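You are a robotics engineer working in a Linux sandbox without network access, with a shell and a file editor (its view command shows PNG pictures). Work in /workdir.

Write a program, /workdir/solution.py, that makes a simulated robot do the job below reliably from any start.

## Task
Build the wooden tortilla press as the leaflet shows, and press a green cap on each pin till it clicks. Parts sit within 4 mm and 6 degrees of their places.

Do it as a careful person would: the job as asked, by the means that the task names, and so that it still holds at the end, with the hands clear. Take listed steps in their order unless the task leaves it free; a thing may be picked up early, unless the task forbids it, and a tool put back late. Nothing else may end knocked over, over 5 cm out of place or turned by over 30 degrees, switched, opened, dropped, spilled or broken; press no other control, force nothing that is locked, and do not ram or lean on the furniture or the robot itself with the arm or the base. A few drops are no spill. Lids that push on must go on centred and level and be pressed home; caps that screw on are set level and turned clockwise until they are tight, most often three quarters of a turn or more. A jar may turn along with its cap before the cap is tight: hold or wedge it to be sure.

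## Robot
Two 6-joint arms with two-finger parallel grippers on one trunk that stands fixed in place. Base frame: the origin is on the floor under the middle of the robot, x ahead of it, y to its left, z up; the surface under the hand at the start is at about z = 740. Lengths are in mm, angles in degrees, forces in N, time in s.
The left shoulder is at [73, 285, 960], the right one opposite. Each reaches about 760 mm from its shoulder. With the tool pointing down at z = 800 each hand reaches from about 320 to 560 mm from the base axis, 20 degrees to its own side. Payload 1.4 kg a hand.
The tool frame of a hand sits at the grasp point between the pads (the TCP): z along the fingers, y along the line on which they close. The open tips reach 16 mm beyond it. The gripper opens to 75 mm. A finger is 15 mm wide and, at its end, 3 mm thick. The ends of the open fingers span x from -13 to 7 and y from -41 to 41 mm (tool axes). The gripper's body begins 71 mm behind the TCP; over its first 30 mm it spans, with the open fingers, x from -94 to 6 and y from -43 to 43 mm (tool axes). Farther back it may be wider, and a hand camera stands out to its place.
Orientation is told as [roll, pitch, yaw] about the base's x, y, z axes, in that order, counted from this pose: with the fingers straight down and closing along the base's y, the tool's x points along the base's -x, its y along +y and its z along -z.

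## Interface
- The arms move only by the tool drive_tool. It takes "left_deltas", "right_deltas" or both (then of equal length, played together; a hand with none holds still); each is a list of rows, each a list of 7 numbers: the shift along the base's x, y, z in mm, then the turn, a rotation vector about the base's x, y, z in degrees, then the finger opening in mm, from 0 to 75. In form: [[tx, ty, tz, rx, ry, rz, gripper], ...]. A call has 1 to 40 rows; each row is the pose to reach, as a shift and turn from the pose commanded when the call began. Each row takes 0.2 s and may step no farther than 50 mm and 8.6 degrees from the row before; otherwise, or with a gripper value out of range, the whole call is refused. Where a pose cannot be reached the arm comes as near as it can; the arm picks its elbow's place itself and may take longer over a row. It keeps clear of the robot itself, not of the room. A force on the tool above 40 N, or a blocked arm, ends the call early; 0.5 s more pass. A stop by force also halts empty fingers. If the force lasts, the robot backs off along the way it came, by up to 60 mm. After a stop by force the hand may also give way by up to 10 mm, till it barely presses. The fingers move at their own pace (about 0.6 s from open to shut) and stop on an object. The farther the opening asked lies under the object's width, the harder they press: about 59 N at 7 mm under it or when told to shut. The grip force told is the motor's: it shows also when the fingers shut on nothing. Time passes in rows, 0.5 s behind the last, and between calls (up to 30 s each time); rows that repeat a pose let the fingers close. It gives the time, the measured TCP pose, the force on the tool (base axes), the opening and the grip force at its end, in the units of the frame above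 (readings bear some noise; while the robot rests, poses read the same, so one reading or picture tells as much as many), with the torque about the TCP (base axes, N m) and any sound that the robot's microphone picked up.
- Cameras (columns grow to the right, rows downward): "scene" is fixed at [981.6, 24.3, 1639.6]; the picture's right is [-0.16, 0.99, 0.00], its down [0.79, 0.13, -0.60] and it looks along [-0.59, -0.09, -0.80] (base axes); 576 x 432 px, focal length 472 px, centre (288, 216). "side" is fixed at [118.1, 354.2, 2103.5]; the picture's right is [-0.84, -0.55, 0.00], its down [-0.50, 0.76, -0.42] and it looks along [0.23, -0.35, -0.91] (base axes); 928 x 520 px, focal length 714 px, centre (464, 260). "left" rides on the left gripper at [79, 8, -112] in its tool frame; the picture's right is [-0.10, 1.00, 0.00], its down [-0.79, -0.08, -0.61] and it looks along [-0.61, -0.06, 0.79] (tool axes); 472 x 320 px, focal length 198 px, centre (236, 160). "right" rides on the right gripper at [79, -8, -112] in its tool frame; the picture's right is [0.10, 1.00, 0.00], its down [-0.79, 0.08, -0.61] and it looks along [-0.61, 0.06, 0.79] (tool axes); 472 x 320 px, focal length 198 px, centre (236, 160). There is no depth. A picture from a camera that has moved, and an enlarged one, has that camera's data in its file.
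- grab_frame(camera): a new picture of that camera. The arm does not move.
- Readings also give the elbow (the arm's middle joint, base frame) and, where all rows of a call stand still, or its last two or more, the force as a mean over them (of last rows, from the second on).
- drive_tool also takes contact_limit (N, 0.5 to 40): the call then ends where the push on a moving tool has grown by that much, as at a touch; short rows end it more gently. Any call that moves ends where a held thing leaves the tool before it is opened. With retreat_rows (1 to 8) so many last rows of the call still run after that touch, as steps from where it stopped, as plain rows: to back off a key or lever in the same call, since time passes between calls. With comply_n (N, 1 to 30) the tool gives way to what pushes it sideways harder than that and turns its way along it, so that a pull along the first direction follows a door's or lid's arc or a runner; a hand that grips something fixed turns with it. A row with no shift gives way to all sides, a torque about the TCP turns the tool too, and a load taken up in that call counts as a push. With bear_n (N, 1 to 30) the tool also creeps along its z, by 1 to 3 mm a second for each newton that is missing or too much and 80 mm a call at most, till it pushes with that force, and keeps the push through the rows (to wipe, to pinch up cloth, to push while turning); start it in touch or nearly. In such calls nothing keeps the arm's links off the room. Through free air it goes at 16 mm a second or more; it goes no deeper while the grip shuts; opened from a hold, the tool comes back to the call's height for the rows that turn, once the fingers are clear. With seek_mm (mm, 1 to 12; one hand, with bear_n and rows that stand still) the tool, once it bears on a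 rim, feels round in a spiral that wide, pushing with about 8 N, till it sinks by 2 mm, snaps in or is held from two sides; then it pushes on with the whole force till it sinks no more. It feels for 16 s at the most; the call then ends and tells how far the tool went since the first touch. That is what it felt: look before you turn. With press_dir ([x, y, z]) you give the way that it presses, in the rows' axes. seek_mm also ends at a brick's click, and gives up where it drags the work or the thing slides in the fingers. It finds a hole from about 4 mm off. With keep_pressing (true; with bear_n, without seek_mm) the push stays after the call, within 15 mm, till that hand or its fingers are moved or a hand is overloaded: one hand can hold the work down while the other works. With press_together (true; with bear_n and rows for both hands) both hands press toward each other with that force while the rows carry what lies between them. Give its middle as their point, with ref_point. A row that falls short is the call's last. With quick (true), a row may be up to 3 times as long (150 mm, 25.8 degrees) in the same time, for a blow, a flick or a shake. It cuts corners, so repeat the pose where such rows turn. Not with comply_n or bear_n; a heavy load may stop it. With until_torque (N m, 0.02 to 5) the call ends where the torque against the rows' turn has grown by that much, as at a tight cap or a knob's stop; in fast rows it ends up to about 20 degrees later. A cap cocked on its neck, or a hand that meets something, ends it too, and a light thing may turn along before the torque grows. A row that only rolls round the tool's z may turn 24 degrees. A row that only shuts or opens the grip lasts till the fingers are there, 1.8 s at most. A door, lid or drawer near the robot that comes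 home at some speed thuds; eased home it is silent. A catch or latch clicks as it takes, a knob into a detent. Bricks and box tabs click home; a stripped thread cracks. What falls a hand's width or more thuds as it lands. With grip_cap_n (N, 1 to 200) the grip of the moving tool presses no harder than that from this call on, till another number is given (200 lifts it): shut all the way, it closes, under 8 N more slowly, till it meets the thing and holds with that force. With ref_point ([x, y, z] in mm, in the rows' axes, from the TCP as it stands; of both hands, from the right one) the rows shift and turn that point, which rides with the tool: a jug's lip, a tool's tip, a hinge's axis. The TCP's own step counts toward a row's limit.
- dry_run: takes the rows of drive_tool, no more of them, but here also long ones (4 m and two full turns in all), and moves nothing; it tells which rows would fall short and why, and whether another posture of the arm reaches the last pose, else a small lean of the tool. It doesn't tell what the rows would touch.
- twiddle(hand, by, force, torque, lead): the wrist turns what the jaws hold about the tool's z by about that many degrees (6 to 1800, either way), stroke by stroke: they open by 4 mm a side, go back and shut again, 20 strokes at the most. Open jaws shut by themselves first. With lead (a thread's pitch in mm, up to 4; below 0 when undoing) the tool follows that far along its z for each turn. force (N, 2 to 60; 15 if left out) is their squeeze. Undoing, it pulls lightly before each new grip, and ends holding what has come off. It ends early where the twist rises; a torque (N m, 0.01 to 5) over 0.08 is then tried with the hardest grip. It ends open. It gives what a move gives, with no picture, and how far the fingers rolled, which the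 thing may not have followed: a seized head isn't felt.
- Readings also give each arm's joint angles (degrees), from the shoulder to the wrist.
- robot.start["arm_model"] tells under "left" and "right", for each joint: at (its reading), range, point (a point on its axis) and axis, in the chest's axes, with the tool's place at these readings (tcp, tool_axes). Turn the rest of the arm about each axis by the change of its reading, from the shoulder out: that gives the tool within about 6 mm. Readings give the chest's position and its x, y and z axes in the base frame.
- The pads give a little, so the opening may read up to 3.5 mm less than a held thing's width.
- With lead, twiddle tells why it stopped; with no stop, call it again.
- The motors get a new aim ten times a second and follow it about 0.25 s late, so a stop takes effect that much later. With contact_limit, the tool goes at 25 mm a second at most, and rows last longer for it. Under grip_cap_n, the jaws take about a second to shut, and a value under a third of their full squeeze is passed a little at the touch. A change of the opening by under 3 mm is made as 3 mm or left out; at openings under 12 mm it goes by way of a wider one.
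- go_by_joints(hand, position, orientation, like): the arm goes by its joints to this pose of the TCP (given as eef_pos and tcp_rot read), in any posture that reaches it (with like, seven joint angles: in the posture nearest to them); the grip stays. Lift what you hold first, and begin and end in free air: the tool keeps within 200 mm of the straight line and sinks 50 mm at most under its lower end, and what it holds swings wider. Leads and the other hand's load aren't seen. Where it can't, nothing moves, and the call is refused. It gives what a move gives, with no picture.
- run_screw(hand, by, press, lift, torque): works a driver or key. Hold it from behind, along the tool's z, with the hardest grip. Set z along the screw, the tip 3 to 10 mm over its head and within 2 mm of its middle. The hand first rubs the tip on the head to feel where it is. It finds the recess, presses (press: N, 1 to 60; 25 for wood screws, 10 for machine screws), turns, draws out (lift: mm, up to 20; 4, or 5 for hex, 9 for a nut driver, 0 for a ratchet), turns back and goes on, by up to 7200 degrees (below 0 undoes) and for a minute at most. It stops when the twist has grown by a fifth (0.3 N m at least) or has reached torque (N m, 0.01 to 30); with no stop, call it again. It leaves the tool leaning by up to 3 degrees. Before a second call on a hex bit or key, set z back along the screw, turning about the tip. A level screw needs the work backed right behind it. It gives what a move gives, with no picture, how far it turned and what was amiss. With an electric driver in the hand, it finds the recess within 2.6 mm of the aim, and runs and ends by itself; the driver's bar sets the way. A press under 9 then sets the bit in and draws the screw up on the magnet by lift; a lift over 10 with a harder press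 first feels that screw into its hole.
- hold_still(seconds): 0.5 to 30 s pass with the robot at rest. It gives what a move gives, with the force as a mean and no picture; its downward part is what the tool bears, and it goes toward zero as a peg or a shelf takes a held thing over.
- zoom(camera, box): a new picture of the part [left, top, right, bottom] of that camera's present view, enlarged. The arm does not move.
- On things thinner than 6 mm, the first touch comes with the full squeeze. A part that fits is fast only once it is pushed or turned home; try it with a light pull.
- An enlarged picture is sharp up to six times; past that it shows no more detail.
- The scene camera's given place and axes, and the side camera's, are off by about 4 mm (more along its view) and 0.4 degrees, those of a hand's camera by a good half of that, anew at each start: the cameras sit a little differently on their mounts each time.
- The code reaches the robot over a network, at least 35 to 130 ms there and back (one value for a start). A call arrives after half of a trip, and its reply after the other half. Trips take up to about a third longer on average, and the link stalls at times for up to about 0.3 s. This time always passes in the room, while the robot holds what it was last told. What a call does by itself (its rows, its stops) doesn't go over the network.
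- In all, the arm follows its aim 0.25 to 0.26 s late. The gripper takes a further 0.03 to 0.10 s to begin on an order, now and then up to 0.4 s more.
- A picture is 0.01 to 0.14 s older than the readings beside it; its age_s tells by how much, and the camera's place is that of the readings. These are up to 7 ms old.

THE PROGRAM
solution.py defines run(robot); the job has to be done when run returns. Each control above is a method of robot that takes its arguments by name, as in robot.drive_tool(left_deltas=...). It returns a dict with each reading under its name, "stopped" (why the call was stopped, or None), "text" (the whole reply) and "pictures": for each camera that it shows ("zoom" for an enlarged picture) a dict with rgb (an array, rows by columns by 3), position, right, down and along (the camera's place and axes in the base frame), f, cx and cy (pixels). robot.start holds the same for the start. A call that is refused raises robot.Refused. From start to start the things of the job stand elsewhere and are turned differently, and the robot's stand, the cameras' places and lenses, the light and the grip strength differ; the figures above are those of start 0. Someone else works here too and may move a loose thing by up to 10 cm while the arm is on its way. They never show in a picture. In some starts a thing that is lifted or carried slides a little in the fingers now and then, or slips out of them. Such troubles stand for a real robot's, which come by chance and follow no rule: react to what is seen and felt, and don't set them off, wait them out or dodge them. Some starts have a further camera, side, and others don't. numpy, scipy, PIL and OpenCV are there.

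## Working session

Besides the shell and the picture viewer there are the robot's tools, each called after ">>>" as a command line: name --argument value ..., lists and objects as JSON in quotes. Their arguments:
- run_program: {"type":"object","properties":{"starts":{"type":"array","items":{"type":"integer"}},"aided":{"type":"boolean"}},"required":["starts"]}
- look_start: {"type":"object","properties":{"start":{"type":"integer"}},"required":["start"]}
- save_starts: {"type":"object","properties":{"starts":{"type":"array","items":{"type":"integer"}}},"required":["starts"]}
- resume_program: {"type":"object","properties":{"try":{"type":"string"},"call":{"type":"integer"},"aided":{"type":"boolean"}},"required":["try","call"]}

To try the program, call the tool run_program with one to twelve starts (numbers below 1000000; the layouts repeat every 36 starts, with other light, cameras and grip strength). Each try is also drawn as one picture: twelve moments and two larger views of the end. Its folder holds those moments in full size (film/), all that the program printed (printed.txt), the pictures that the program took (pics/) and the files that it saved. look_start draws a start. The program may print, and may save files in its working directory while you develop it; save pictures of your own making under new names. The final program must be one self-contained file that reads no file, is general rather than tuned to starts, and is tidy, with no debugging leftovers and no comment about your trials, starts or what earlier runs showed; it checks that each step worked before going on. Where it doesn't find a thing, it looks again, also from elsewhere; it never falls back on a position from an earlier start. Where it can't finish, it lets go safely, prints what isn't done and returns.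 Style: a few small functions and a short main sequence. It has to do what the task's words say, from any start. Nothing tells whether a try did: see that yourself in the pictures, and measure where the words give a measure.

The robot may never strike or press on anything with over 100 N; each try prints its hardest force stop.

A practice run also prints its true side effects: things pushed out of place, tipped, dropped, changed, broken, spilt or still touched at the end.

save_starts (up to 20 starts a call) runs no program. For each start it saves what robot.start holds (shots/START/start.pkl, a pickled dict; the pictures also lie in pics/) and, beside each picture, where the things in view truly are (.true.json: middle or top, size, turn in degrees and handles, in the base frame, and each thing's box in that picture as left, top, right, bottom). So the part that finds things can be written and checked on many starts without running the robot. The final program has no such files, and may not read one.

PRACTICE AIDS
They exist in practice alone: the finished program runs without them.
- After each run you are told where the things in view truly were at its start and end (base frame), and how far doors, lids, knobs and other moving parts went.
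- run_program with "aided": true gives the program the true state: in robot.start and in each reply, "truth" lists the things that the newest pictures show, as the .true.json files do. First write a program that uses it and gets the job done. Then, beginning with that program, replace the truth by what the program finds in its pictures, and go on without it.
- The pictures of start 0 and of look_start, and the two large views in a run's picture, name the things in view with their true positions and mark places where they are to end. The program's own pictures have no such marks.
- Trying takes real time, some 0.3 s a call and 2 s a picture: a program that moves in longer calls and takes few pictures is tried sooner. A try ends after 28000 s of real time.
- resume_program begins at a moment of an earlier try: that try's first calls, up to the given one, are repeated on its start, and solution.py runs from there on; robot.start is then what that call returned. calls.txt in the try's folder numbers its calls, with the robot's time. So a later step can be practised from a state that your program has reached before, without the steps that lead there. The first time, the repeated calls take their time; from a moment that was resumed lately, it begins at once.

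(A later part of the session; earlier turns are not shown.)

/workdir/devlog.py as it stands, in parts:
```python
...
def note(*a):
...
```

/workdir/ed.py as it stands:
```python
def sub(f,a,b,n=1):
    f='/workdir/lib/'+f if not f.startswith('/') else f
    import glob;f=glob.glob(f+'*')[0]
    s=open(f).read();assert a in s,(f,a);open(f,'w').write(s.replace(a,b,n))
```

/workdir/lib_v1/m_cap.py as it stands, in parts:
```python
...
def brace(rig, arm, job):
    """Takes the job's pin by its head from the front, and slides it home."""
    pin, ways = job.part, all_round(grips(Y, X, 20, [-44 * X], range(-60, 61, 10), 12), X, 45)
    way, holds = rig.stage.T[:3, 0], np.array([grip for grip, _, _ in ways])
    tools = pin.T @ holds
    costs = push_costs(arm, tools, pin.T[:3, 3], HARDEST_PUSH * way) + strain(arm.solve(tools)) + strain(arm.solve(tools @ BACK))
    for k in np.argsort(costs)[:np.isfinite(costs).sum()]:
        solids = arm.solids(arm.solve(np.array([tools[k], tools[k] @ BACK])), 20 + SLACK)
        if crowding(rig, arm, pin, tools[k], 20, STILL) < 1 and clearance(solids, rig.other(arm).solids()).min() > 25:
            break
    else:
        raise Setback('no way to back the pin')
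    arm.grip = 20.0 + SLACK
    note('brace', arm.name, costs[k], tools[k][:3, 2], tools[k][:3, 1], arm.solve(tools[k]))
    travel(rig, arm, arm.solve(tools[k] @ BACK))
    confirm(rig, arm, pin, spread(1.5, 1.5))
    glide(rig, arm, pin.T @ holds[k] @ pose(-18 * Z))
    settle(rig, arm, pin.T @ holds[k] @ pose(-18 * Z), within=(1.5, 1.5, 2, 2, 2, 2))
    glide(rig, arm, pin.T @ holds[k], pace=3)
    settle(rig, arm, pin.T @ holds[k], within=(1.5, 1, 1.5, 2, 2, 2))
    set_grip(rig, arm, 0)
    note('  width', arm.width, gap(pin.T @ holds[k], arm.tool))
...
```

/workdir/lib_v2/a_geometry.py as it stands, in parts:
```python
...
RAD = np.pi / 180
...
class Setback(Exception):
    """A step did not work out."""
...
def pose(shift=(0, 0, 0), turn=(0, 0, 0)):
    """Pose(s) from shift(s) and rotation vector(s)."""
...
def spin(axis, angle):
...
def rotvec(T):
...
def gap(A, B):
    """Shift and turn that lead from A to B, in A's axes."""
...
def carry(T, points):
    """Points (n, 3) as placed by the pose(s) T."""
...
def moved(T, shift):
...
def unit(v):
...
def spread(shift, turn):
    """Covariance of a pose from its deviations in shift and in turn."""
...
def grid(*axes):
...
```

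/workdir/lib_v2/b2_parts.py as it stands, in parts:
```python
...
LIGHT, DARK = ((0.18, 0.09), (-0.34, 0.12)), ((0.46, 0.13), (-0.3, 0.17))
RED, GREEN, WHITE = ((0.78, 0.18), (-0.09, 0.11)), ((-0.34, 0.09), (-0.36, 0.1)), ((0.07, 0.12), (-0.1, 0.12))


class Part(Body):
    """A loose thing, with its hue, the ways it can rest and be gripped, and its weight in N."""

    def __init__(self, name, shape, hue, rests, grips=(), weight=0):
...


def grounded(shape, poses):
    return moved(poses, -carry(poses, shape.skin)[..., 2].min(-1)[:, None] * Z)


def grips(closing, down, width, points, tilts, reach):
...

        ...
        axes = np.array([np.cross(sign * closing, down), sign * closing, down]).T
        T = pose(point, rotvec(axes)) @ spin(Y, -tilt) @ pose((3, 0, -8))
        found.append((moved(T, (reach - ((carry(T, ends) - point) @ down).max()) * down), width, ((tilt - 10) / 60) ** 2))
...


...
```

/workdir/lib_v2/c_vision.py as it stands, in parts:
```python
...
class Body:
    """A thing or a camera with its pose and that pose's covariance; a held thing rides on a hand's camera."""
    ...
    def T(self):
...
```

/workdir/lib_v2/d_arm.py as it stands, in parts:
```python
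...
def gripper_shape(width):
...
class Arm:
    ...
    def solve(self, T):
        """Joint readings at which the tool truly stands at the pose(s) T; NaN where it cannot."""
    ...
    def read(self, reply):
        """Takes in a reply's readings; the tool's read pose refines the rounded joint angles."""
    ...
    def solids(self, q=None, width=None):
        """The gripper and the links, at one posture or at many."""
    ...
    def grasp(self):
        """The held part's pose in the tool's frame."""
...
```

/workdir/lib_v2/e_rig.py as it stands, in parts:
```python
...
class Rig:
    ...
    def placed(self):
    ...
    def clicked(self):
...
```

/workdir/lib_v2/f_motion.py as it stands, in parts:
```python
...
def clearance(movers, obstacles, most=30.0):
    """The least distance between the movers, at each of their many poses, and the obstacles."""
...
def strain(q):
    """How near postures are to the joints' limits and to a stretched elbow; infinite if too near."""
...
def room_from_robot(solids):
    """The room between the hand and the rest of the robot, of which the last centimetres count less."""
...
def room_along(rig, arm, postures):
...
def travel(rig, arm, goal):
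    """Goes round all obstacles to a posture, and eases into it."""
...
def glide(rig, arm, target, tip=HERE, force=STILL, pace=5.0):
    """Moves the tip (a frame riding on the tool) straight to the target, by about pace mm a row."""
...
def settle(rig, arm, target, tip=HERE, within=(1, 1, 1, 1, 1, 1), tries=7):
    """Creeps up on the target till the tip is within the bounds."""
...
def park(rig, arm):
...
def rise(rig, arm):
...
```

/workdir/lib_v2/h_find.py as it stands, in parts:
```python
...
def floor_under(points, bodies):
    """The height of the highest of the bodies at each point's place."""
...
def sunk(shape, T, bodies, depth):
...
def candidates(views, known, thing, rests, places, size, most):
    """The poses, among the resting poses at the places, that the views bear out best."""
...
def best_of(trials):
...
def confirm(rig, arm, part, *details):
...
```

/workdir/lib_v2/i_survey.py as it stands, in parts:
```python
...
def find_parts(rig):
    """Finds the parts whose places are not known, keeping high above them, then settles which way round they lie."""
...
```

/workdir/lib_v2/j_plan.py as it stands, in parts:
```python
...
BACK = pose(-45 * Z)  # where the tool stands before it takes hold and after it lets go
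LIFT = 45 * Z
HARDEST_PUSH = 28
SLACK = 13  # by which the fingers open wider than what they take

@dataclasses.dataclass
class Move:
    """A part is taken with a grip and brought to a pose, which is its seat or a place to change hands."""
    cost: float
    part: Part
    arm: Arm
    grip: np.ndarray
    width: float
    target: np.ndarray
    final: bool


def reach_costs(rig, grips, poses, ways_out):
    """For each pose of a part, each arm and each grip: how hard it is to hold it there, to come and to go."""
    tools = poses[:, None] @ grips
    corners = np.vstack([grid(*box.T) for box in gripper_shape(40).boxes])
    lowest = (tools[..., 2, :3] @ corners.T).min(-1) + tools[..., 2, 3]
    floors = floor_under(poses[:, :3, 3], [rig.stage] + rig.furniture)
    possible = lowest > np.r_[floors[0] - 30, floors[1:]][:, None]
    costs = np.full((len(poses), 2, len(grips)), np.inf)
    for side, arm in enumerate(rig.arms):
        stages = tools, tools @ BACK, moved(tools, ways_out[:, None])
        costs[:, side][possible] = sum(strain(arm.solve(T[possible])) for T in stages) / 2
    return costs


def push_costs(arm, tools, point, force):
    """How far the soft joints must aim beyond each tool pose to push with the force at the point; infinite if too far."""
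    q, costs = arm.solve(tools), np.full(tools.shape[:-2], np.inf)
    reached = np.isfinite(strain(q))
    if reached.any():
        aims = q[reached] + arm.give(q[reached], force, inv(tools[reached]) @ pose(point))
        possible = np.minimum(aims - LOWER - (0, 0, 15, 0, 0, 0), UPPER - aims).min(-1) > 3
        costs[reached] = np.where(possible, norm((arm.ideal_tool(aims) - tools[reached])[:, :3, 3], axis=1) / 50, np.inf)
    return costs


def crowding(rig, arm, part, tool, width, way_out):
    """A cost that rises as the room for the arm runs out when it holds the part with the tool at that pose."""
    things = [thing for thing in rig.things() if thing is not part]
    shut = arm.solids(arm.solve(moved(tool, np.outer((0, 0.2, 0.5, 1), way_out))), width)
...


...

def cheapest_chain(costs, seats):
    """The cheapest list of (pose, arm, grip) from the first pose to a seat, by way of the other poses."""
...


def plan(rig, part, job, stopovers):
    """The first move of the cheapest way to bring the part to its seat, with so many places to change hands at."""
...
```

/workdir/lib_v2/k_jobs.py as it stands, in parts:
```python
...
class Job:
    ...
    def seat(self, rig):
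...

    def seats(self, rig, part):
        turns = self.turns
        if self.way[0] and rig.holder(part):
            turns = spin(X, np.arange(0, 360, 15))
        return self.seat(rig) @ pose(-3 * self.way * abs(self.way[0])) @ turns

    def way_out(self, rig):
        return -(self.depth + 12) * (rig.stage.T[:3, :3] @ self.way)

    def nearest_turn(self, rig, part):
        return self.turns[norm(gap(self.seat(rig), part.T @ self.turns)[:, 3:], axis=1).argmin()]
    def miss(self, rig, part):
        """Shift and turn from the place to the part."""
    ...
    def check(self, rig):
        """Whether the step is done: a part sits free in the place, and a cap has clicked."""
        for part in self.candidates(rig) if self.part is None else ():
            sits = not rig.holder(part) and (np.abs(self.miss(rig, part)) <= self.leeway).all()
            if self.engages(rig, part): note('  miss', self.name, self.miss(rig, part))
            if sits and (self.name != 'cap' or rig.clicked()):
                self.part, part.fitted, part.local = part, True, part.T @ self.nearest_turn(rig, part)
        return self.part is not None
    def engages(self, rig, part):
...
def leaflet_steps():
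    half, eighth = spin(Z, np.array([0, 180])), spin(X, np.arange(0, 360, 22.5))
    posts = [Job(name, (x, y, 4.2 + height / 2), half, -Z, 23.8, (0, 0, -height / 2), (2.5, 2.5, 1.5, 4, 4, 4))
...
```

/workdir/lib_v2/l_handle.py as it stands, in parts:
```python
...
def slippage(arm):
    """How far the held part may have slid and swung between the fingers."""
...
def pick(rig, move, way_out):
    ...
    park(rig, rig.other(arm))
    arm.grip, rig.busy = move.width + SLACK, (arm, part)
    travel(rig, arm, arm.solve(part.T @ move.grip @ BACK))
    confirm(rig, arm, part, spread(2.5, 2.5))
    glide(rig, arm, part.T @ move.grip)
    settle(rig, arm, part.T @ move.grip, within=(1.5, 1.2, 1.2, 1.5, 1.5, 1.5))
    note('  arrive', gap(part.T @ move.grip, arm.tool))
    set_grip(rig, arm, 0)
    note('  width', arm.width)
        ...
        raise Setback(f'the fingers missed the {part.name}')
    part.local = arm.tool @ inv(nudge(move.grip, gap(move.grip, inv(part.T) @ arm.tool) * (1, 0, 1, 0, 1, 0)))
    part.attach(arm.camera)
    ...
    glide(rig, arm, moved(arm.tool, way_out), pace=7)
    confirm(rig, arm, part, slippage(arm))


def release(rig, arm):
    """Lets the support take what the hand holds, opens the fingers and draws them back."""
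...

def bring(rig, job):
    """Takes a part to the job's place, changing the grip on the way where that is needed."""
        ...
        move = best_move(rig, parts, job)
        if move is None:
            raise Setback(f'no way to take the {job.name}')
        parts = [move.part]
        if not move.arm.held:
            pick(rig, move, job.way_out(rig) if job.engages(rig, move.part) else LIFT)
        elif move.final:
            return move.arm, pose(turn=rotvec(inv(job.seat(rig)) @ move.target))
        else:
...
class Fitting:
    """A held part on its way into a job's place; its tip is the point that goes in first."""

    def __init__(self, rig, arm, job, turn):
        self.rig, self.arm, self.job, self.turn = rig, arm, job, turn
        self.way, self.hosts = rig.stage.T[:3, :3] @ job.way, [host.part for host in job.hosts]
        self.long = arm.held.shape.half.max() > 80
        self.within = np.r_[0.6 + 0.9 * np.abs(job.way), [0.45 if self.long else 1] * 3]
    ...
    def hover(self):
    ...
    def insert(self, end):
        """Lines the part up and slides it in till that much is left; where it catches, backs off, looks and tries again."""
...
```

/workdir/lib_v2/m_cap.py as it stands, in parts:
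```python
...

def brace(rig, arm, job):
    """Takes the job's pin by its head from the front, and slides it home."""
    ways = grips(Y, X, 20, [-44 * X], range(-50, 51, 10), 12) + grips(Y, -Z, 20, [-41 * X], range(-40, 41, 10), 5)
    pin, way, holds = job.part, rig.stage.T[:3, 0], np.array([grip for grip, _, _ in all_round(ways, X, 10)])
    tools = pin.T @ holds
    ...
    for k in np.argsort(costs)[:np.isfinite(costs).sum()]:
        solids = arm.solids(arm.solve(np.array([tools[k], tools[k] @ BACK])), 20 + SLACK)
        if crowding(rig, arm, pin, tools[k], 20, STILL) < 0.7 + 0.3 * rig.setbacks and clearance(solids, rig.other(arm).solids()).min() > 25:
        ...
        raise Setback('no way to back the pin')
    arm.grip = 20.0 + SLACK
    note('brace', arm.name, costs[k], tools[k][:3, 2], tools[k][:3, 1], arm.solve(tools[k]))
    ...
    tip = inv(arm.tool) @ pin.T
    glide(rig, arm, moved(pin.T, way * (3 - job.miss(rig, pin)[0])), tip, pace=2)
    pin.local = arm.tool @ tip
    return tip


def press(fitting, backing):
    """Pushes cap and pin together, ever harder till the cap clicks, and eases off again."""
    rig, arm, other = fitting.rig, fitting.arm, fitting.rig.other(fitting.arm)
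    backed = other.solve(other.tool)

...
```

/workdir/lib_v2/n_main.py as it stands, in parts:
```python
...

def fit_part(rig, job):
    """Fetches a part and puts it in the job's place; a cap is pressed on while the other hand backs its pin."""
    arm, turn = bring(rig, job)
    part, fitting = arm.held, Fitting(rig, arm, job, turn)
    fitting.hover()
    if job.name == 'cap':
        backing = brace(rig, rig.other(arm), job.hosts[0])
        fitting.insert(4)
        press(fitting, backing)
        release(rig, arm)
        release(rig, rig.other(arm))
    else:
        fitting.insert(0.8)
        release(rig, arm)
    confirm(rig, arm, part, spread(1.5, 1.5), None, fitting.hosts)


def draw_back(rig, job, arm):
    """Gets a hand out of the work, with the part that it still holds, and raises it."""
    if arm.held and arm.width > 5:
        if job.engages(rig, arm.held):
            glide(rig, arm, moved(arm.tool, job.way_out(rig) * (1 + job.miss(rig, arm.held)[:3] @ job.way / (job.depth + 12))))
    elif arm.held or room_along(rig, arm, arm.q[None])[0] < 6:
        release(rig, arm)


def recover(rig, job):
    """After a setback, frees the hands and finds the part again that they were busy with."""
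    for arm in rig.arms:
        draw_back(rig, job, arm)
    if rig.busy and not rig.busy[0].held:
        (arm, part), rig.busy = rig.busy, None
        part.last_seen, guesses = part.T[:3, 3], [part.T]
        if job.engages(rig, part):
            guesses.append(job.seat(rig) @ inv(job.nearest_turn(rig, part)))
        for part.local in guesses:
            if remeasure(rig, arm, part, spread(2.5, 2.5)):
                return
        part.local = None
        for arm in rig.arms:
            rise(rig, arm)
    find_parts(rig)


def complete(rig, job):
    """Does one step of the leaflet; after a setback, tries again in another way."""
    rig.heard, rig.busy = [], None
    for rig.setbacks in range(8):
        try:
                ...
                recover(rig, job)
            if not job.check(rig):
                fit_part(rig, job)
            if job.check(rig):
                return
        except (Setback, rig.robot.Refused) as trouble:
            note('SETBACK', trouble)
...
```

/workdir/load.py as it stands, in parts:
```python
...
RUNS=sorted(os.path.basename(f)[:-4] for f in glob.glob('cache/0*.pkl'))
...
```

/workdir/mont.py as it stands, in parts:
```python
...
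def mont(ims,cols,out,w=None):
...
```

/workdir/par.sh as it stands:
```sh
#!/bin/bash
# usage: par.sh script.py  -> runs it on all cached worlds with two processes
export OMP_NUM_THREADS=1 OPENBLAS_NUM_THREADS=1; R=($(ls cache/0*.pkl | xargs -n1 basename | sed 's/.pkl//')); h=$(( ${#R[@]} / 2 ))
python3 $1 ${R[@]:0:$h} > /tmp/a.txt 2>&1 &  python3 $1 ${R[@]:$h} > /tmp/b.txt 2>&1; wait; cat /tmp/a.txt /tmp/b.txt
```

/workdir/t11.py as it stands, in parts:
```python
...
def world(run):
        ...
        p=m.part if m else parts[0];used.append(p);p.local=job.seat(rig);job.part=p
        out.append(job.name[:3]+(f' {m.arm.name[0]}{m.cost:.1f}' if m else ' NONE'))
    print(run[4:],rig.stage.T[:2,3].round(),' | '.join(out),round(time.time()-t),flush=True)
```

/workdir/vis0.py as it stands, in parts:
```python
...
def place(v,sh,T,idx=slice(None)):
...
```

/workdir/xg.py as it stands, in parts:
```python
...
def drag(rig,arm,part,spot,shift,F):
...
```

```bash
cd /workdir; python3 - <<'E'
from ed import sub
# jobs
sub('k_j','''    def seats(self, rig, part):
        turns = self.turns
        if self.way[0] and rig.holder(part):
            turns = spin(X, np.arange(0, 360, 15))
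        return self.seat(rig) @ pose(-3 * self.way * abs(self.way[0])) @ turns

    def way_out(self, rig):
        return -(self.depth + 12) * (rig.stage.T[:3, :3] @ self.way)
''','''    def seats(self, rig):
        """Poses at which the hand may let go; a pin may be left short of its place, to be pushed home by its head."""
        if not self.way[0]:
            return self.seat(rig) @ self.turns
        shorts = np.outer((3, 17) if self.name == 'pin' else [3], -self.way)
        return (self.seat(rig) @ pose(shorts[:, None], np.outer(np.arange(0, 360, 15), X))).reshape(-1, 4, 4)

    def left(self, rig, poses):
        """How far a part at the pose(s) still has to go in."""
        return (self.seat(rig) - poses)[..., :3, 3] @ rig.stage.T[:3, :3] @ self.way

    def way_out(self, rig, poses):
        return np.multiply.outer(self.left(rig, poses) - self.depth - 12, rig.stage.T[:3, :3] @ self.way)
''')
sub('k_j','np.arange(0, 360, 22.5)','np.arange(0, 360, 45)')
sub('k_j','''            sits = not rig.holder(part) and (np.abs(self.miss(rig, part)) <= self.leeway).all()
            if self.engages(rig, part): note('  miss', self.name, self.miss(rig, part))
            if sits and (self.name != 'cap' or rig.clicked()):
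''','''            sits = (np.abs(self.miss(rig, part)) <= self.leeway).all()
            if self.engages(rig, part): note('  miss', self.name, self.miss(rig, part))
            if not rig.holder(part) and (rig.clicked() and self.engages(rig, part) if self.name == 'cap' else sits):
''')
sub('k_j','''"""Whether the step is done: a part sits free in the place, and a cap has clicked."""''','''"""Whether the step is done: a part sits free in the place, or a cap has clicked onto its pin."""''')
# plan
s=open('lib/j_plan.py').read()
a=s.index('@dataclasses.dataclass');b=s.index('def push_costs')
s=s[:a]+'''@dataclasses.dataclass
class Move:
    """A part is taken with a grip and brought to a pose, which is its seat or a place to change hands.

    With a skew the hand comes turned by that angle, and the closing fingers swing the part round.
    """
    cost: float
    part: Part
    arm: Arm
    grip: np.ndarray
    width: float
    skew: float
    target: np.ndarray
    final: bool


def swung(poses, centres, angle):
    """The pose(s) turned about the vertical through the centre(s)."""
    return pose(centres) @ spin(Z, angle) @ pose(-centres) @ poses


def skewed(tools, angle):
    return swung(tools, (tools @ PINCH)[..., :3, 3], angle)


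def opening(width, skew=0):
    return float(min(75, width + SLACK + 0.85 * abs(skew)))


def reach_costs(rig, tools, floors, ways_out):
    """For each pose of a part, each arm and each grip: how hard it is to hold it there, to come and to go."""
    corners = np.vstack([grid(*box.T) for box in gripper_shape(40).boxes])
    possible = (tools[..., 2, :3] @ corners.T).min(-1) + tools[..., 2, 3] > floors[:, None]
    costs = np.full((len(tools), 2, tools.shape[1]), np.inf)
    for side, arm in enumerate(rig.arms):
        stages = tools, tools @ BACK, moved(tools, ways_out[:, None])
        costs[:, side][possible] = sum(strain(arm.solve(T[possible])) for T in stages) / 2
    return costs


'''+s[b:]
a=s.index('def crowding');b=s.index('def cheapest_chain')
s=s[:a]+'''def crowding(rig, arm, part, tool, width, way_out, skew=0):
    """A cost that rises as the room for the arm runs out when it holds the part with the tool at that pose."""
    things = [thing for thing in rig.things() if thing is not part]
    shut = arm.solids(arm.solve(moved(tool, np.outer((0, 0.2, 0.5, 1), way_out))), width)
    wide = arm.solids(arm.solve(np.array([tool, tool @ pose(-20 * Z), tool @ BACK])), opening(width, skew))
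    room = min(np.minimum(clearance(solids, things), room_from_robot(solids)).min() for solids in (shut, wide))
    if skew:
        room = min(room, clearance(wide, [part]).min() - 1)
        if not lies_free(rig, part, swung(part.T, (tool @ PINCH)[:3, 3], skew)):
            return np.inf
    return 1.5 / (room + 1) if room > -0.3 else np.inf


def lies_free(rig, part, T):
    return not sunk(part.shape, T, [rig.stage] + [other for other in rig.placed() if other is not part], 3)


def resting_places(rig, part, turns, count):
    """Poses in which the part can be put down on the board or the bed, clear of the rest."""
    draw = np.random.default_rng(rig.setbacks)
    places = carry(rig.stage.T, draw.uniform((-190, -370, 0), (70, 370, 0), (4000, 3)))
    places[:, 2] = floor_under(places, [rig.stage])
    poses = pose(places, np.outer(draw.uniform(0, 360, 4000), Z)) @ draw.choice(part.rests, 4000) @ draw.choice(turns, 4000)
    feet = carry(poses, part.shape.middle + part.shape.half * grid(*[(-0.7, 0.7)] * 3))
    poses = poses[(np.abs(floor_under(feet.reshape(-1, 3), [rig.stage]).reshape(-1, 8) - places[:, 2:]) < 1).all(1)]
    poses = poses[clearance([Body('', part.shape, moved(poses, 6 * Z))], [rig.stage]) > 5]
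    return poses[clearance([Body('', part.shape, poses)], [p for p in rig.placed() if p is not part]) > 12][:count]


'''+s[b:]
a=s.index('def plan(')
s=s[:a]+'''def plan(rig, part, job, stopovers, skew):
    """The first move of the cheapest way to bring the part to its seat, with so many places to change hands at."""
    holder, seats = rig.holder(part), job.seats(rig)
    grips, widths = part.grips, part.widths
    extras = part.costs + np.random.default_rng(rig.setbacks).uniform(0, 0.4 * rig.setbacks, len(grips))
    if holder:
        grips, widths, extras = np.r_[grips, [inv(holder.grasp()) @ pose(-2.5 * Z)]], np.r_[widths, holder.width], np.r_[extras, 0]
    poses = np.concatenate([[part.T], seats, resting_places(rig, part, job.turns, stopovers)])
    is_seat = np.isin(np.arange(len(poses)) - 1, range(len(seats)))
    tools, floors = poses[:, None] @ grips, floor_under(poses[:, :3, 3], [rig.stage] + rig.furniture)
    ways_out = np.where(is_seat[:, None], job.way_out(rig, poses), LIFT)
    tools[0], floors[0], ways_out[0] = skewed(tools[0], skew), -np.inf, job.lift(rig, part)
    costs, checked = reach_costs(rig, tools, floors, ways_out) + 0.5, set()
    costs[is_seat] += extras + job.left(rig, seats)[:, None, None] / 7
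    if job.name == 'cap':
        side = int(job.place[1] < 0)
        costs[is_seat, side] += push_costs(rig.arms[side], tools[is_seat], seats[0, :3, 3], HARDEST_PUSH * job.way)
        costs[is_seat, 1 - side] = np.inf
    if holder:
        checked.add(start := (0, rig.arms.index(holder), len(grips) - 1))
        costs[0], costs[start] = np.inf, 0
    while len(checked) < 800 and (chain := cheapest_chain(costs, is_seat)):
        if checked.issuperset(chain):
            at, side, grip = chain[1]
            cost = sum(costs[link] + 1.5 for link in chain)
            note('plan', part.name, cost, skew, [(int(a), int(s), int(g)) for a, s, g in chain], len(checked))
            return Move(cost, part, rig.arms[side], grips[grip], widths[grip], skew, poses[at], is_seat[at])
        for at, side, grip in set(chain) - checked:
            costs[at, side, grip] += crowding(rig, rig.arms[side], part, tools[at, grip], widths[grip], ways_out[at],
                                              skew * (at == 0)) - 0.5
        checked.update(chain)
    return None


def best_move(rig, parts, job):
    """The cheapest first move for any of the parts: direct if that is easy, with a skew if nothing else will do."""
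    for stopovers, skews in ((0, [0]), (300, [0]), (300, [-15, 15, -25, 25]), (300, [-35, 35])):
        moves = [move for part in parts for skew in skews if (move := plan(rig, part, job, stopovers, skew))]
        best = min(moves, key=lambda move: move.cost, default=None)
        if best and (stopovers or best.cost < 7 + 2 * abs(job.way[0])):
            return best
    return None


'''
s=s.replace("LIFT = 45 * Z\n","")
open('lib/j_plan.py','w').write(s)
sub('j_p',"HARDEST_PUSH = 28","LIFT = 45 * Z\nHARDEST_PUSH = 28")
sub('b2_',"class Part(Body)","PINCH = pose((-3, 0, 8))  # the middle of the finger pads in the tool's frame\n\n\nclass Part(Body)")
sub('b2_',"(0.07, 0.12), (-0.1, 0.12))\n\n\nPINCH","(0.07, 0.12), (-0.1, 0.12))\nPINCH")
sub('b2_',"@ pose((3, 0, -8))","@ inv(PINCH)")
sub('k_j','''    def nearest_turn(''','''    def lift(self, rig, part):
        """The shift that frees a part once it is gripped."""
        return self.way_out(rig, part.T) if self.engages(rig, part) else LIFT

    def nearest_turn(''')
# handling
sub('l_h','''    arm.grip, rig.busy = move.width + SLACK, (arm, part)
    travel(rig, arm, arm.solve(part.T @ move.grip @ BACK))
    confirm(rig, arm, part, spread(2.5, 2.5))
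    glide(rig, arm, part.T @ move.grip)
    settle(rig, arm, part.T @ move.grip, within=(1.5, 1.2, 1.2, 1.5, 1.5, 1.5))
    note('  arrive', gap(part.T @ move.grip, arm.tool))
''','''    arm.grip, rig.busy = opening(move.width, move.skew), (arm, part)
    travel(rig, arm, arm.solve(skewed(part.T @ move.grip, move.skew) @ BACK))
    confirm(rig, arm, part, spread(2.5, 2.5))
    tool = skewed(part.T @ move.grip, move.skew)
    glide(rig, arm, tool)
    settle(rig, arm, tool, within=(1.5, 1.2, 1.2, 1.5, 1.5, 1.5))
    note('  arrive', gap(tool, arm.tool))
''')
sub('l_h',"gap(move.grip, inv(part.T) @ arm.tool)","gap(tool, arm.tool)")
sub('l_h',"""pace=7)
    confirm(rig, arm, part, slippage(arm))""","""pace=7)
    confirm(rig, arm, part, slippage(arm) * (1 + abs(move.skew) / 10))""")
sub('l_h',"job.way_out(rig) if job.engages(rig, move.part) else LIFT","job.lift(rig, move.part)")
sub('l_h',"return move.arm, pose(turn=rotvec(inv(job.seat(rig)) @ move.target))","return move")
sub('l_h','''    def __init__(self, rig, arm, job, turn):
        self.rig, self.arm, self.job, self.turn = rig, arm, job, turn
''','''    def __init__(self, rig, job, move):
        self.rig, self.arm, self.job = rig, move.arm, job
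        self.turn = pose(turn=rotvec(inv(job.seat(rig)) @ move.target))
''')
sub('l_h',"self.long = arm.held","self.long = move.part")
sub('m_c','''def brace(rig, arm, job):
    """Takes the job's pin by its head from the front, and slides it home."""
''','''def brace(rig, job, pin):
    """Takes the job's pin by its head from the front, and slides it home; returns the arm, and the pin's pose in it."""
    arm = rig.arms[job.place[1] > 0]
''')
sub('m_c',"pin, way, holds = job.part, rig.stage.T[:3, 0],","way, holds = rig.stage.T[:3, 0],")
sub('m_c',"20 + SLACK)","opening(20))");sub('m_c',"20.0 + SLACK","opening(20)")
sub('m_c',"way * (3 - job.miss(rig, pin)[0])","way * (3 + job.left(rig, pin.T))")
sub('m_c',"    return tip\n","    return arm, tip\n")
sub('m_c','''def press(fitting, backing):''','''def press(fitting, other, backing):''')
sub('m_c',"rig, arm, other = fitting.rig, fitting.arm, fitting.rig.other(fitting.arm)\n    backed = other.solve(other.tool)","rig, arm, backed = fitting.rig, fitting.arm, other.solve(other.tool)")
s=open('lib/n_main.py').read()
a=s.index('def fit_part');b=s.index('def recover')
s=s[:a]+'''def fit_part(rig, job):
    """Fetches a part and puts it in the job's place; a cap is pressed on while the other hand backs its pin."""
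    move = bring(rig, job)
    fitting = Fitting(rig, job, move)
    fitting.hover()
    if job.name == 'cap':
        other, backing = brace(rig, job.hosts[0], job.hosts[0].part)
        fitting.insert(4)
        press(fitting, other, backing)
        release(rig, move.arm)
        release(rig, other)
    else:
        fitting.insert(max(0.8, job.left(rig, move.target) - 2.5))
        release(rig, move.arm)
    confirm(rig, move.arm, move.part, spread(1.5, 1.5), None, fitting.hosts)


def push_home(rig, job):
    """Slides a pin home that is through both posts but stands out."""
    for pin in job.candidates(rig):
        if pin.name == 'pin' and not rig.holder(pin) and job.engages(rig, pin) and job.left(rig, pin.T) < 24:
            park(rig, rig.arms[job.place[1] < 0])
            arm, _ = brace(rig, job, pin)
            rig.busy = arm, pin
            release(rig, arm)
            confirm(rig, arm, pin, spread(2.5, 2.5), None, [host.part for host in job.hosts])


def draw_back(rig, job, arm):
    """Gets a hand out of the work, with the part that it still holds, unless that is a cap which has clicked."""
    if arm.held and arm.width > 5 and not (job.name == 'cap' and rig.clicked()):
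        if job.engages(rig, arm.held):
            glide(rig, arm, moved(arm.tool, job.way_out(rig, arm.held.T)))
    elif arm.held or room_along(rig, arm, arm.q[None])[0] < 6:
        release(rig, arm)


'''+s[b:]
s=s.replace('''            if not job.check(rig):
                fit_part(rig, job)
            if job.check(rig):
                return
''','''            find_parts(rig)
            for action in (push_home, fit_part, push_home):
                if not job.check(rig):
                    action(rig, job)
            if job.check(rig):
                return
''').replace("            rise(rig, arm)\n    find_parts(rig)\n","            rise(rig, arm)\n")
open('lib/n_main.py','w').write(s)
sub('/workdir/t11.py',"f' {m.arm.name[0]}{m.cost:.1f}'","f' {m.arm.name[0]}{m.cost:.1f}'+(f'/{m.skew}' if m.skew else '')")
E
time ./par.sh t11.py
```

```text
start38 [492. -48.] tal r3.2 | sho r3.5 | tal r3.3 | sho r3.3 | lid l6.6 | pin r4.9 | lev r3.8 | pin r4.9 | cap r12.0 | cap r6.9 5
start40 [496. 153.] tal r3.6 | sho l3.7 | tal r3.8 | sho l3.8 | lid l3.9 | pin l4.6 | lev l4.0 | pin l4.6 | cap l6.8 | cap r7.4 2
start42 [438. -44.] tal r3.2 | sho r3.4 | tal r4.0 | sho r3.7 | lid l3.3 | pin r6.3 | lev l7.5 | pin r6.4 | cap r20.4 | cap r6.8 8
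start43 [543.  57.] tal r3.3 | sho l5.7 | tal r3.3 | sho NONE | lid l7.6 | pin r4.7 | lev r4.2 | pin r4.7 | cap l7.6 | cap r6.9 4
start45 [442. 206.] tal r3.5 | sho l3.2 | tal r13.0 | sho l3.3 | lid l3.3 | pin l6.3 | lev l3.9 | pin l5.1 | cap l11.2 | cap r7.3 5
start47 [546. -92.] tal r3.3 | sho l3.5 | tal r4.9 | sho r12.3/35 | lid l3.8 | pin r4.5 | lev r8.1 | pin r4.5 | cap r11.7 | cap r6.7 6
start75 [535. -93.] tal r3.3 | sho r3.5 | tal r12.0/35 | sho r3.4 | lid l3.8 | pin r4.5 | lev r4.2 | pin r4.6 | cap r16.7 | cap r6.3 7
start77 [541.   2.] tal r3.7 | sho r4.0 | tal r9.3 | sho r4.2 | lid l7.9/-25 | pin r4.7 | lev r4.1 | pin r4.7 | cap l11.2/-25 | cap r6.8 18
start36 [545. -98.] tal r3.3 | sho r3.5 | tal r3.3 | sho l3.5 | lid l3.8 | pin r4.6 | lev r4.2 | pin r4.7 | cap r16.0 | cap r6.5 3
start49 [491. 159.] tal l3.3 | sho l3.2 | tal l3.4 | sho l3.4 | lid l4.3 | pin l4.7 | lev l4.1 | pin l4.5 | cap l6.8 | cap r7.3 2
start50 [493. -42.] tal r3.5 | sho r3.5 | tal r3.8 | sho r10.8 | lid l3.5 | pin r4.9 | lev r3.8 | pin r4.9 | cap l11.2/-25 | cap r6.5 22
start51 [486. -37.] tal r3.7 | sho r3.6 | tal r9.3 | sho r3.4 | lid l6.9 | pin r4.7 | lev r7.8 | pin r4.7 | cap l11.4/-25 | cap r6.2 20
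start52 [494.  58.] tal r3.3 | sho r4.1 | tal r3.5 | sho r3.9 | lid l4.7 | pin r4.8 | lev l5.0 | pin r4.8 | cap l7.9 | cap r6.8 2
start53 [544.   7.] tal r3.3 | sho r6.4 | tal r3.4 | sho r11.5 | lid l6.4 | pin r4.7 | lev l6.5 | pin r4.7 | cap r11.8 | cap r6.8 5
real	1m13.118s
user	1m47.020s
sys	0m2.561s
```

```bash
cd /workdir; python3 - <<'E'
from ed import sub
sub('j_p','''    draw = np.random.default_rng(rig.setbacks)
''','''    holder, draw = rig.holder(part), np.random.default_rng(rig.setbacks)
    upside = -holder.grasp()[2, :3] if holder else part.T[2, :3]
    rests = [max(rest @ turns, key=lambda T: T[2, :3] @ upside) for rest in part.rests]
''')
sub('j_p',"draw.choice(part.rests, 4000) @ draw.choice(turns, 4000)","draw.choice(rests, 4000)")
E
time ./par.sh t11.py
```

```text
start38 [492. -48.] tal r3.2 | sho r3.5 | tal r3.3 | sho r3.3 | lid l6.6 | pin r4.9 | lev r3.8 | pin r4.9 | cap r11.0 | cap r6.9 3
start40 [496. 153.] tal r3.6 | sho l3.7 | tal r3.8 | sho l3.8 | lid l3.9 | pin l4.6 | lev l4.0 | pin l4.6 | cap l6.8 | cap r7.4 2
start42 [438. -44.] tal r3.2 | sho r3.4 | tal r4.0 | sho r3.7 | lid l3.3 | pin r6.3 | lev l7.5 | pin r6.4 | cap r11.5 | cap r6.8 4
start43 [543.  57.] tal r3.3 | sho l5.7 | tal r3.3 | sho NONE | lid l7.6 | pin r4.7 | lev r4.2 | pin r4.7 | cap l7.6 | cap r6.9 4
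start45 [442. 206.] tal r3.5 | sho l3.2 | tal r9.6 | sho l3.3 | lid l3.3 | pin l6.3 | lev l3.9 | pin l5.1 | cap l11.2 | cap r7.3 6
start47 [546. -92.] tal r3.3 | sho l3.5 | tal r4.9 | sho r11.1/35 | lid l3.8 | pin r4.5 | lev r8.0 | pin r4.5 | cap r11.6 | cap r11.3 5
start75 [535. -93.] tal r3.3 | sho r3.5 | tal r11.9/35 | sho r3.4 | lid l3.8 | pin r4.5 | lev r4.2 | pin r4.6 | cap r11.3 | cap r6.4 5
start77 [541.   2.] tal r3.7 | sho r4.0 | tal r9.3 | sho r4.2 | lid l7.9/-25 | pin r4.7 | lev r4.1 | pin r4.7 | cap r11.0 | cap r6.8 3
start36 [545. -98.] tal r3.3 | sho r3.5 | tal r3.3 | sho l3.5 | lid l3.8 | pin r4.6 | lev r4.2 | pin r4.7 | cap r11.5 | cap r6.5 2
start49 [491. 159.] tal l3.3 | sho l3.2 | tal l3.4 | sho l3.4 | lid l4.3 | pin l4.7 | lev l4.1 | pin l4.5 | cap l6.8 | cap r7.3 2
start50 [493. -42.] tal r3.5 | sho r3.5 | tal r3.8 | sho r9.3 | lid l3.5 | pin r4.9 | lev r3.8 | pin r4.9 | cap r11.1 | cap r6.6 3
start51 [486. -37.] tal r3.7 | sho r3.6 | tal r9.1 | sho r3.4 | lid l6.9 | pin r4.7 | lev r7.8 | pin r4.7 | cap r11.1 | cap r6.2 3
start52 [494.  58.] tal r3.3 | sho r4.1 | tal r3.5 | sho r3.9 | lid l4.7 | pin r4.8 | lev l5.0 | pin r4.8 | cap l7.9 | cap r6.8 2
start53 [544.   7.] tal r3.3 | sho r6.4 | tal r3.4 | sho r9.4 | lid l6.4 | pin r4.7 | lev l6.5 | pin r4.7 | cap r11.1 | cap r6.8 3
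real	0m29.077s
user	0m46.216s
sys	0m1.364s
```

```bash
cd /workdir; cat > t23.py <<'E'
exec(open('t11.py').read().split("if __name__")[0])
run,idx='43',3;run=[r for r in RUNS if r.endswith('t'+run)][0]
rig=world(run);used=[]
for k,job in enumerate(leaflet_steps()):
    parts=[p for p in rig.parts if p.name==job.name and p not in used]
    if k==idx: break
    m=best_move(rig,parts,job);p=m.part if m else parts[0];used.append(p);p.local=job.seat(rig);job.part=p
part=parts[0];T0=part.local
for dx in (0,10,20,30):
  for turn in (0,15,-15):
    part.local=swung(moved(T0,dx*X),T0[:3,3]+dx*X,turn);out=[]
    for skew in (-50,-42,-35,-25,25,35,42,50):
        tools=skewed(part.T[None,None]@part.grips,skew);C=reach_costs(rig,tools,np.array([735.]),LIFT[None]);m=plan(rig,part,job,300,skew) if np.isfinite(C).any() else None
        out.append(f'{skew}:{np.isfinite(C).sum()}'+(f'={m.cost:.1f}' if m else ''))
    print(dx,turn,out)
E
python3 t23.py; for n in $(seq 0 17); do python3 - $n <<'E'
import sys,json,glob
n=sys.argv[1];T={}
for f in glob.glob(f'/workdir/shots/{n}/pics/*.true.json'):
    for t in json.load(open(f))['things']: T[(t['name'],tuple(t.get('centre',t.get('top',[]))))]=t
bed=[k[1] for k in T if k[0]=='press bed'][0]
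print(n,bed[:2],[(k[0][0],int(k[1][0]-bed[0]),int(k[1][1]-bed[1]),int(k[1][2]-752)) for k in T if 'post' in k[0] and abs(k[1][0]-bed[0]-45)>4])
E
done
```

```text
0 0 ['-50:7', '-42:8', '-35:7', '-25:3', '25:0', '35:6', '42:5', '50:6']
0 15 ['-50:7', '-42:3', '-35:0', '-25:0', '25:6', '35:6', '42:6', '50:8']
0 -15 ['-50:7', '-42:7', '-35:7', '-25:8', '25:0', '35:0', '42:0', '50:5']
10 0 ['-50:8', '-42:6', '-35:5', '-25:1', '25:0', '35:1', '42:3', '50:6']
10 15 ['-50:5', '-42:2', '-35:0', '-25:0', '25:3', '35:6', '42:6', '50:6']
10 -15 ['-50:7', '-42:7', '-35:7', '-25:6', '25:0', '35:0', '42:0', '50:1']
20 0 ['-50:5=7.5', '-42:5', '-35:5', '-25:1', '25:0', '35:0', '42:3', '50:4']
20 15 ['-50:4', '-42:1', '-35:0', '-25:0', '25:3', '35:3', '42:6', '50:6']
20 -15 ['-50:7=7.4', '-42:7=7.8', '-35:6', '-25:5', '25:0', '35:0', '42:0', '50:1']
30 0 ['-50:5', '-42:5=7.8', '-35:2', '-25:1', '25:0', '35:0', '42:1', '50:3']
30 15 ['-50:3', '-42:1', '-35:0', '-25:0', '25:0', '35:3', '42:3', '50:6']
30 -15 ['-50:6', '-42:5=8.2', '-35:5=8.6', '-25:5=7.6', '25:0', '35:0', '42:0', '50:0']
0 (542.0, -95.0) [('s', -219, -179, 37), ('s', 83, -242, 37), ('t', -161, -140, 50), ('t', 83, -170, 50)]
1 (492.0, 55.0) [('s', -138, -326, 37), ('s', -6, -176, 37), ('t', -55, -358, 50), ('t', 6, -416, 38)]
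2 (492.0, -45.0) [('s', 94, -336, 37), ('s', -88, -384, 37), ('t', -124, -321, 50), ('t', -128, -167, 50)]
3 (542.0, -95.0) [('s', -95, -391, 37), ('s', -143, -111, 37), ('t', -157, -355, 50), ('t', 34, -451, 15)]
4 (492.0, 155.0) [('s', -39, -377, 37), ('s', -226, -38, 37), ('t', 114, -150, 38), ('t', -79, -392, 50)]
5 (542.0, 5.0) [('s', -35, -378, 37), ('s', -98, -382, 37), ('t', 168, -247, -5), ('t', -199, -325, 50)]
6 (442.0, -45.0) [('s', -77, -415, 25), ('s', 19, -415, 25), ('t', -217, -275, 50), ('t', -113, -318, 50)]
7 (542.0, 55.0) [('s', 117, -276, -5), ('s', -219, -322, 37), ('t', 87, -340, 50), ('t', -74, -338, 50)]
8 (492.0, -45.0) [('s', -17, -389, 37), ('s', -96, -168, 37), ('t', 70, -417, 38), ('t', -74, -396, 50)]
9 (442.0, 205.0) [('s', -144, -86, 37), ('s', 118, -45, 25), ('t', 18, -419, 38), ('t', 78, -475, -3)]
10 (442.0, 5.0) [('s', -45, -379, 37), ('s', -1, -384, 37), ('t', 137, -252, 4), ('t', 119, -408, 38)]
11 (542.0, -95.0) [('s', -203, -112, 37), ('s', 153, -418, -5), ('t', -195, -205, 50), ('t', 113, -204, 38)]
12 (492.0, -45.0) [('s', -153, -162, 37), ('s', 141, -215, -5), ('t', 115, 22, 38), ('t', 114, -418, 38)]
13 (492.0, 155.0) [('s', -159, -383, 37), ('s', -201, -47, 37), ('t', -113, -9, 50), ('t', -211, -325, 50)]
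14 (492.0, -45.0) [('s', 140, -348, -5), ('s', -115, -171, 37), ('t', -220, -208, 50), ('t', 93, -302, 50)]
15 (492.0, -45.0) [('s', 95, -395, 37), ('s', -83, -377, 37), ('t', 163, -298, -5), ('t', -200, -155, 50)]
16 (492.0, 55.0) [('s', -3, -352, 37), ('s', 89, -280, 37), ('t', -181, -349, 50), ('t', 3, -393, 50)]
17 (542.0, 5.0) [('s', 181, -376, 4), ('s', -116, -315, 37), ('t', -64, -370, 50), ('t', -16, -328, 50)]
```

```bash
cd /workdir; python3 - <<'E'
from ed import sub
sub('j_p',"(300, [-15, 15, -25, 25]), (300, [-35, 35])):","(300, [-15, 15, -25, 25]), (300, [-35, 35, -43, 43])):")
sub('j_p',"cost = sum(costs[link] + 1.5 for link in chain)","cost = sum(costs[link] + 1.5 for link in chain) + abs(skew) / 8")
s=open('lib/j_plan.py').read()
s+='''def best_drag(rig, posts, job):
    """For posts that no grip can take: the arm, the post, the tool's pose in its hole, and the shift that helps most."""
    offers = []
    for arm, post, heading in itertools.product(rig.arms, posts, np.arange(0, 360, 30)):
        start, shift = post.T, 32 * spin(Z, heading)[:3, 0]
        hole = carry(start, post.shape.hole)[0] + 7 * Z
        x, y, _ = hole - arm.stand[:3, 3]
        tools = pose(hole, np.arctan2(y, x) / RAD * Z) @ spin(Y, np.array([142, 128])) @ inv(FINGERTIP)
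        tools = [T for T in tools if np.isfinite(strain(arm.solve(np.array([T, moved(T, shift), T @ BACK])))).all()
                 and crowding(rig, arm, post, T, 0, shift) < np.inf]
        if tools and abs(start[2, 0]) > 0.8 and lies_free(rig, post, moved(start, shift)):
            post.local = moved(start, shift)
            if move := best_move(rig, [post], job):
                offers.append((-move.cost, arm, post, inv(start) @ tools[0], shift))
            post.local = start
    if not offers:
        raise Setback(f'no way to take the {job.name}')
    return best_of(offers)[1:]


'''
open('lib/j_plan.py','w').write(s)
sub('b2_',"PINCH = pose((-3, 0, 8))  # the middle of the finger pads in the tool's frame","PINCH, FINGERTIP = pose([(-3, 0, 8), (7, 0, 16)])  # the pads' middle and their foremost corner, in the tool's frame")
sub('l_h','''def bring(rig, job):''','''def drag(rig, arm, post, tool, shift):
    """Draws a lying post along with a fingertip in its hole."""
    park(rig, rig.other(arm))
    arm.grip, rig.busy = 0.0, (arm, post)
    travel(rig, arm, arm.solve(post.T @ tool @ BACK))
    confirm(rig, arm, post, spread(2.5, 2.5))
    hole = post.T @ tool @ FINGERTIP
    glide(rig, arm, moved(hole, 4 * Z), FINGERTIP)
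    settle(rig, arm, moved(hole, 3 * Z), FINGERTIP, [1.5] * 6)
    glide(rig, arm, hole, FINGERTIP, -4 * Z, 1)
    glide(rig, arm, moved(hole, shift), FINGERTIP, 1.6 * unit(shift) - 4 * Z, 3)
    post.local = moved(post.T, ((arm.tool @ FINGERTIP - hole)[:3, 3]) * (1, 1, 0))
    glide(rig, arm, arm.tool @ BACK)
    confirm(rig, arm, post, spread(4, 5))


def bring(rig, job):''')
sub('l_h','''        if move is None:
            raise Setback(f'no way to take the {job.name}')
''','''        if move is None:
            drag(rig, *best_drag(rig, [part for part in parts if 'post' in part.name and not rig.holder(part)], job))
            continue
''')
sub('/workdir/t11.py',"m=best_move(rig,parts,job)\n","m=best_move(rig,parts,job)\n        if not m:\n            try: d=best_drag(rig,parts,job);out.append(f'DRAG {d[3].round()}');d[1].local=moved(d[1].local,d[3]);m=best_move(rig,parts,job)\n            except Setback: pass\n")
E
time python3 t11.py $(ls cache | grep -E '^0.*start(43|47|75|77).pkl' | sed s/.pkl//)
```

```text
start43 [543.  57.] tal r3.3 | sho l5.7 | tal r3.3 | DRAG [ 28. -16.   0.] | sho r12.9/-43 | lid l7.6 | pin r4.7 | lev r4.2 | pin r4.7 | cap l7.6 | cap r6.9 46
start47 [546. -92.] tal r3.3 | sho l3.5 | tal r4.9 | sho r15.5/35 | lid l3.8 | pin r4.5 | lev r8.0 | pin r4.5 | cap r11.6 | cap r11.3 6
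start75 [535. -93.] tal r3.3 | sho r3.5 | tal r16.2/35 | sho r3.4 | lid l3.8 | pin r4.5 | lev r4.2 | pin r4.6 | cap r11.3 | cap r6.4 6
start77 [541.   2.] tal r3.7 | sho r4.0 | tal r9.3 | sho r4.2 | lid l11.0/-25 | pin r4.7 | lev r4.1 | pin r4.7 | cap r11.0 | cap r6.8 3
real	1m2.109s
user	0m58.123s
sys	0m3.132s
```

```bash
cd /workdir; for d in runs/022_start36 runs/022_start42 runs/024_start43 runs/024_start77; do echo $d; sed '/CHECKPOINT found/q' $d/notes.txt | python3 -c "
import sys,re
for l in sys.stdin:
    m=re.match(r'(\d+) (.*?) \[(.*)\] (\S+)',l)
    if m: v=[float(x) for x in m[3].split()];print(m[1],m[2],max(v),m[4],end=' | ')
    else: print(l.strip(),end=' | ')
print()"; done
```

```text
runs/022_start36
40 leaflet 0.9 0 | 40 lid 0.9 0.56 | 40 lever 0.9 0.83 | 40 pin 0.8 0.31 | 40 pin 0.8 0.0 | 40 cap 0.9 0.86 | 40 cap 0.9 0.81 | 40 tall post 0.9 0.62 | 40 tall post 0.9 0.66 | 40 short post 0.8 0.66 | 40 short post 0.8 0.51 | 40 lever 0.9 0.83 | 44 lever 0.9 0.86 | 48 lever 1.0 0.88 | 48 cap 0.9 0.86 | 52 cap 0.9 0.86 | 57 cap 0.9 0.88 | 61 cap 0.9 0.8 | 61 cap 0.9 0.81 | 62 CHECKPOINT found 112.8 | 
runs/022_start42
40 leaflet 0.8 0 | 40 lid 0.9 0.54 | 40 lever 0.9 0.81 | 40 pin 0.8 0.0 | 40 pin 0.7 0.0 | 40 cap 0.8 0.81 | 40 cap 0.8 0.75 | 40 tall post 0.8 0.52 | 40 tall post 0.8 0.54 | 40 short post 0.8 0.0 | 40 short post 0.7 0.48 | 40 cap 0.8 0.81 | 45 cap 0.8 0.84 | 49 cap 0.8 0.81 | 53 cap 0.8 0.78 | 57 cap 0.8 0.78 | 58 TEXT ["right hand out of reach, approached as far as the arm can: row 14 (row 14: the arm would meet the robot's body; short by 7.0 mm and 7.0 degrees)"] | 62 cap 0.8 0.77 | 63 CHECKPOINT found 102.0 | 
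runs/024_start43
40 leaflet 0.8 0 | 40 lid 0.9 0.58 | 40 lever 0.9 0.88 | 40 pin 0.9 0.0 | 40 pin 0.8 0.0 | 40 cap 0.9 0.86 | 40 cap 0.9 0.79 | 40 tall post 0.9 0.63 | 40 tall post 0.9 0.66 | 40 short post 0.9 0.5 | 40 short post 0.9 0.64 | 40 lever 0.9 0.89 | 45 lever 0.9 0.9 | 50 lever 0.9 0.89 | 55 lever 0.9 0.89 | 60 lever 0.9 0.89 | 64 lever 0.9 0.9 | 64 cap 0.9 0.86 | 67 cap 0.9 0.86 | 70 cap 0.9 0.86 | 73 cap 0.9 0.79 | 74 CHECKPOINT found 153.5 | 
runs/024_start77
40 leaflet 0.8 0 | 40 lid 0.8 0.0 | 40 lever 0.9 0.92 | 40 pin 0.8 0.0 | 40 pin 0.8 0.0 | 40 cap 0.9 0.78 | 40 cap 0.9 0.85 | 40 tall post 0.9 0.53 | 40 tall post 0.9 0.63 | 40 short post 0.8 0.61 | 40 short post 0.8 0.55 | 40 lever 0.9 0.92 | 44 lever 0.9 0.93 | 48 lever 0.9 0.92 | 52 lever 0.9 0.92 | 56 lever 0.9 0.92 | 60 lever 0.9 0.92 | 60 cap 0.9 0.85 | 61 cap 0.9 0.84 | 62 cap 0.9 0.83 | 63 CHECKPOINT found 131.0 | 
```

```bash
cd /workdir; ls runs/022_start36/pics | grep png | sed -n 25,62p | tr '\n' ' '; cat mont.py logtools.py; sed -n 40,64p runs/022_start36/calls.txt | cut -c1-110
```

```text
033_left.png 034_zoom.png 037_left.png 038_zoom.png 040_left.png 041_zoom.png 044_left.png 045_zoom.png 049_right.png 050_zoom.png 051_zoom.png 054_right.png 055_zoom.png 056_zoom.png 059_right.png 060_zoom.png 061_zoom.png 063_right.png 064_zoom.png 065_zoom.png 067_zoom.png 070_right.png 071_zoom.png 072_zoom.png 077_right.png 078_zoom.png 079_zoom.png 085_right.png 086_zoom.png 088_right.png 089_zoom.png 090_zoom.png 092_right.png 093_zoom.png 094_zoom.png 107_right.png 108_zoom.png 109_zoom.png import sys,pickle,numpy as np,cv2
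from PIL import Image
def mont(ims,cols,out,w=None):
    h=max(i.shape[0] for i in ims); w=max(i.shape[1] for i in ims)
    rows=(len(ims)+cols-1)//cols
    M=np.zeros((rows*h,cols*w,3),np.uint8)
    for k,i in enumerate(ims):
        M[k//cols*h:k//cols*h+i.shape[0],k%cols*w:k%cols*w+i.shape[1]]=i
    Image.fromarray(M).save(out)
if __name__=='__main__':
    cam=sys.argv[1]; ims=[]
    for s in sys.argv[3:]:
        st=pickle.load(open(f'shots/{s}/start.pkl','rb'))
        if cam in st['pictures']:
            im=st['pictures'][cam]['rgb'].copy(); cv2.putText(im,s,(5,25),0,0.8,(255,255,0),2); ims.append(im)
    mont(ims,int(sys.argv[2]),'m.png')
import pickle,cv2,glob,os,numpy as np
def folder(run): return (glob.glob(f'runs/{run}') or sorted(glob.glob(f'runs/{run}*')))[-1]
def _unpack(d):
    d=dict(d)
    if d.get('pictures'): d['pictures']={k:dict(p,rgb=cv2.imread(p['file'])[...,::-1].copy()) for k,p in d['pictures'].items()}
    return d
def readlog(run):
    D=folder(run);f=open(D+'/log.pkl','rb');start=pickle.load(f);L=[]
    while True:
        try: n,k,r=pickle.load(f)
        except (EOFError,pickle.UnpicklingError): break
        L.append((n,k,r))
    files=sorted(glob.glob(D+'/pics/*.png'),key=lambda f:-int(os.path.basename(f).split('_')[0]))
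    first=[f for f in files if os.path.basename(f).startswith('000')];files=[f for f in files if f not in first]
    for k,p in (start.get('pictures') or {}).items(): p['file']=f'{D}/pics/000_{k}.png'
    for n,k,r in L:
        if not isinstance(r,str):
            for k,p in (r.get('pictures') or {}).items(): p['file']=files.pop() if files else None
    return _unpack(start),L
class EndOfLog(BaseException): pass
class Replay:
    replaying=True
    class Refused(Exception): pass
    def __init__(s,run,upto=None): s.start,s.L=readlog(run);s.i=0;s.run=run;s.upto=upto or len(s.L)
    def __getattr__(s,n):
        def call(**k):
            if s.i>=s.upto: raise EndOfLog(s.i)
            m,kk,r=s.L[s.i];s.i+=1
            if m!=n or kk.get('camera')!=k.get('camera'): raise EndOfLog(f'diverged at {s.i}: {m} vs {n}')
            if isinstance(r,str): raise s.Refused(r)
            return _unpack(r)
        return call
40 41.7 s drive_tool
41 75.5 s drive_tool
42 75.5 s grab_frame
43 75.6 s zoom
44 75.7 s zoom
45 82.6 s drive_tool
46 82.6 s grab_frame
47 82.7 s zoom
48 82.8 s zoom
49 94.1 s drive_tool
50 94.2 s grab_frame
51 94.2 s zoom
52 94.3 s zoom
53 98.9 s drive_tool
54 99.0 s grab_frame
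55 99.0 s zoom
56 99.1 s zoom
57 99.2 s zoom
58 105.8 s drive_tool
59 105.8 s grab_frame
60 105.9 s zoom
61 105.9 s zoom
62 112.8 s hold_still
63 119.0 s drive_tool
64 119.1 s grab_frame
```

```bash
cd /workdir; python3 -c "
from mont import *
P='runs/022_start36/pics/'
mont([cv2.imread(P+f+'_zoom.png')[...,::-1] for f in ('041','045','050','055','060','064')],3,'m.png')"
```

```text
(no output)
```

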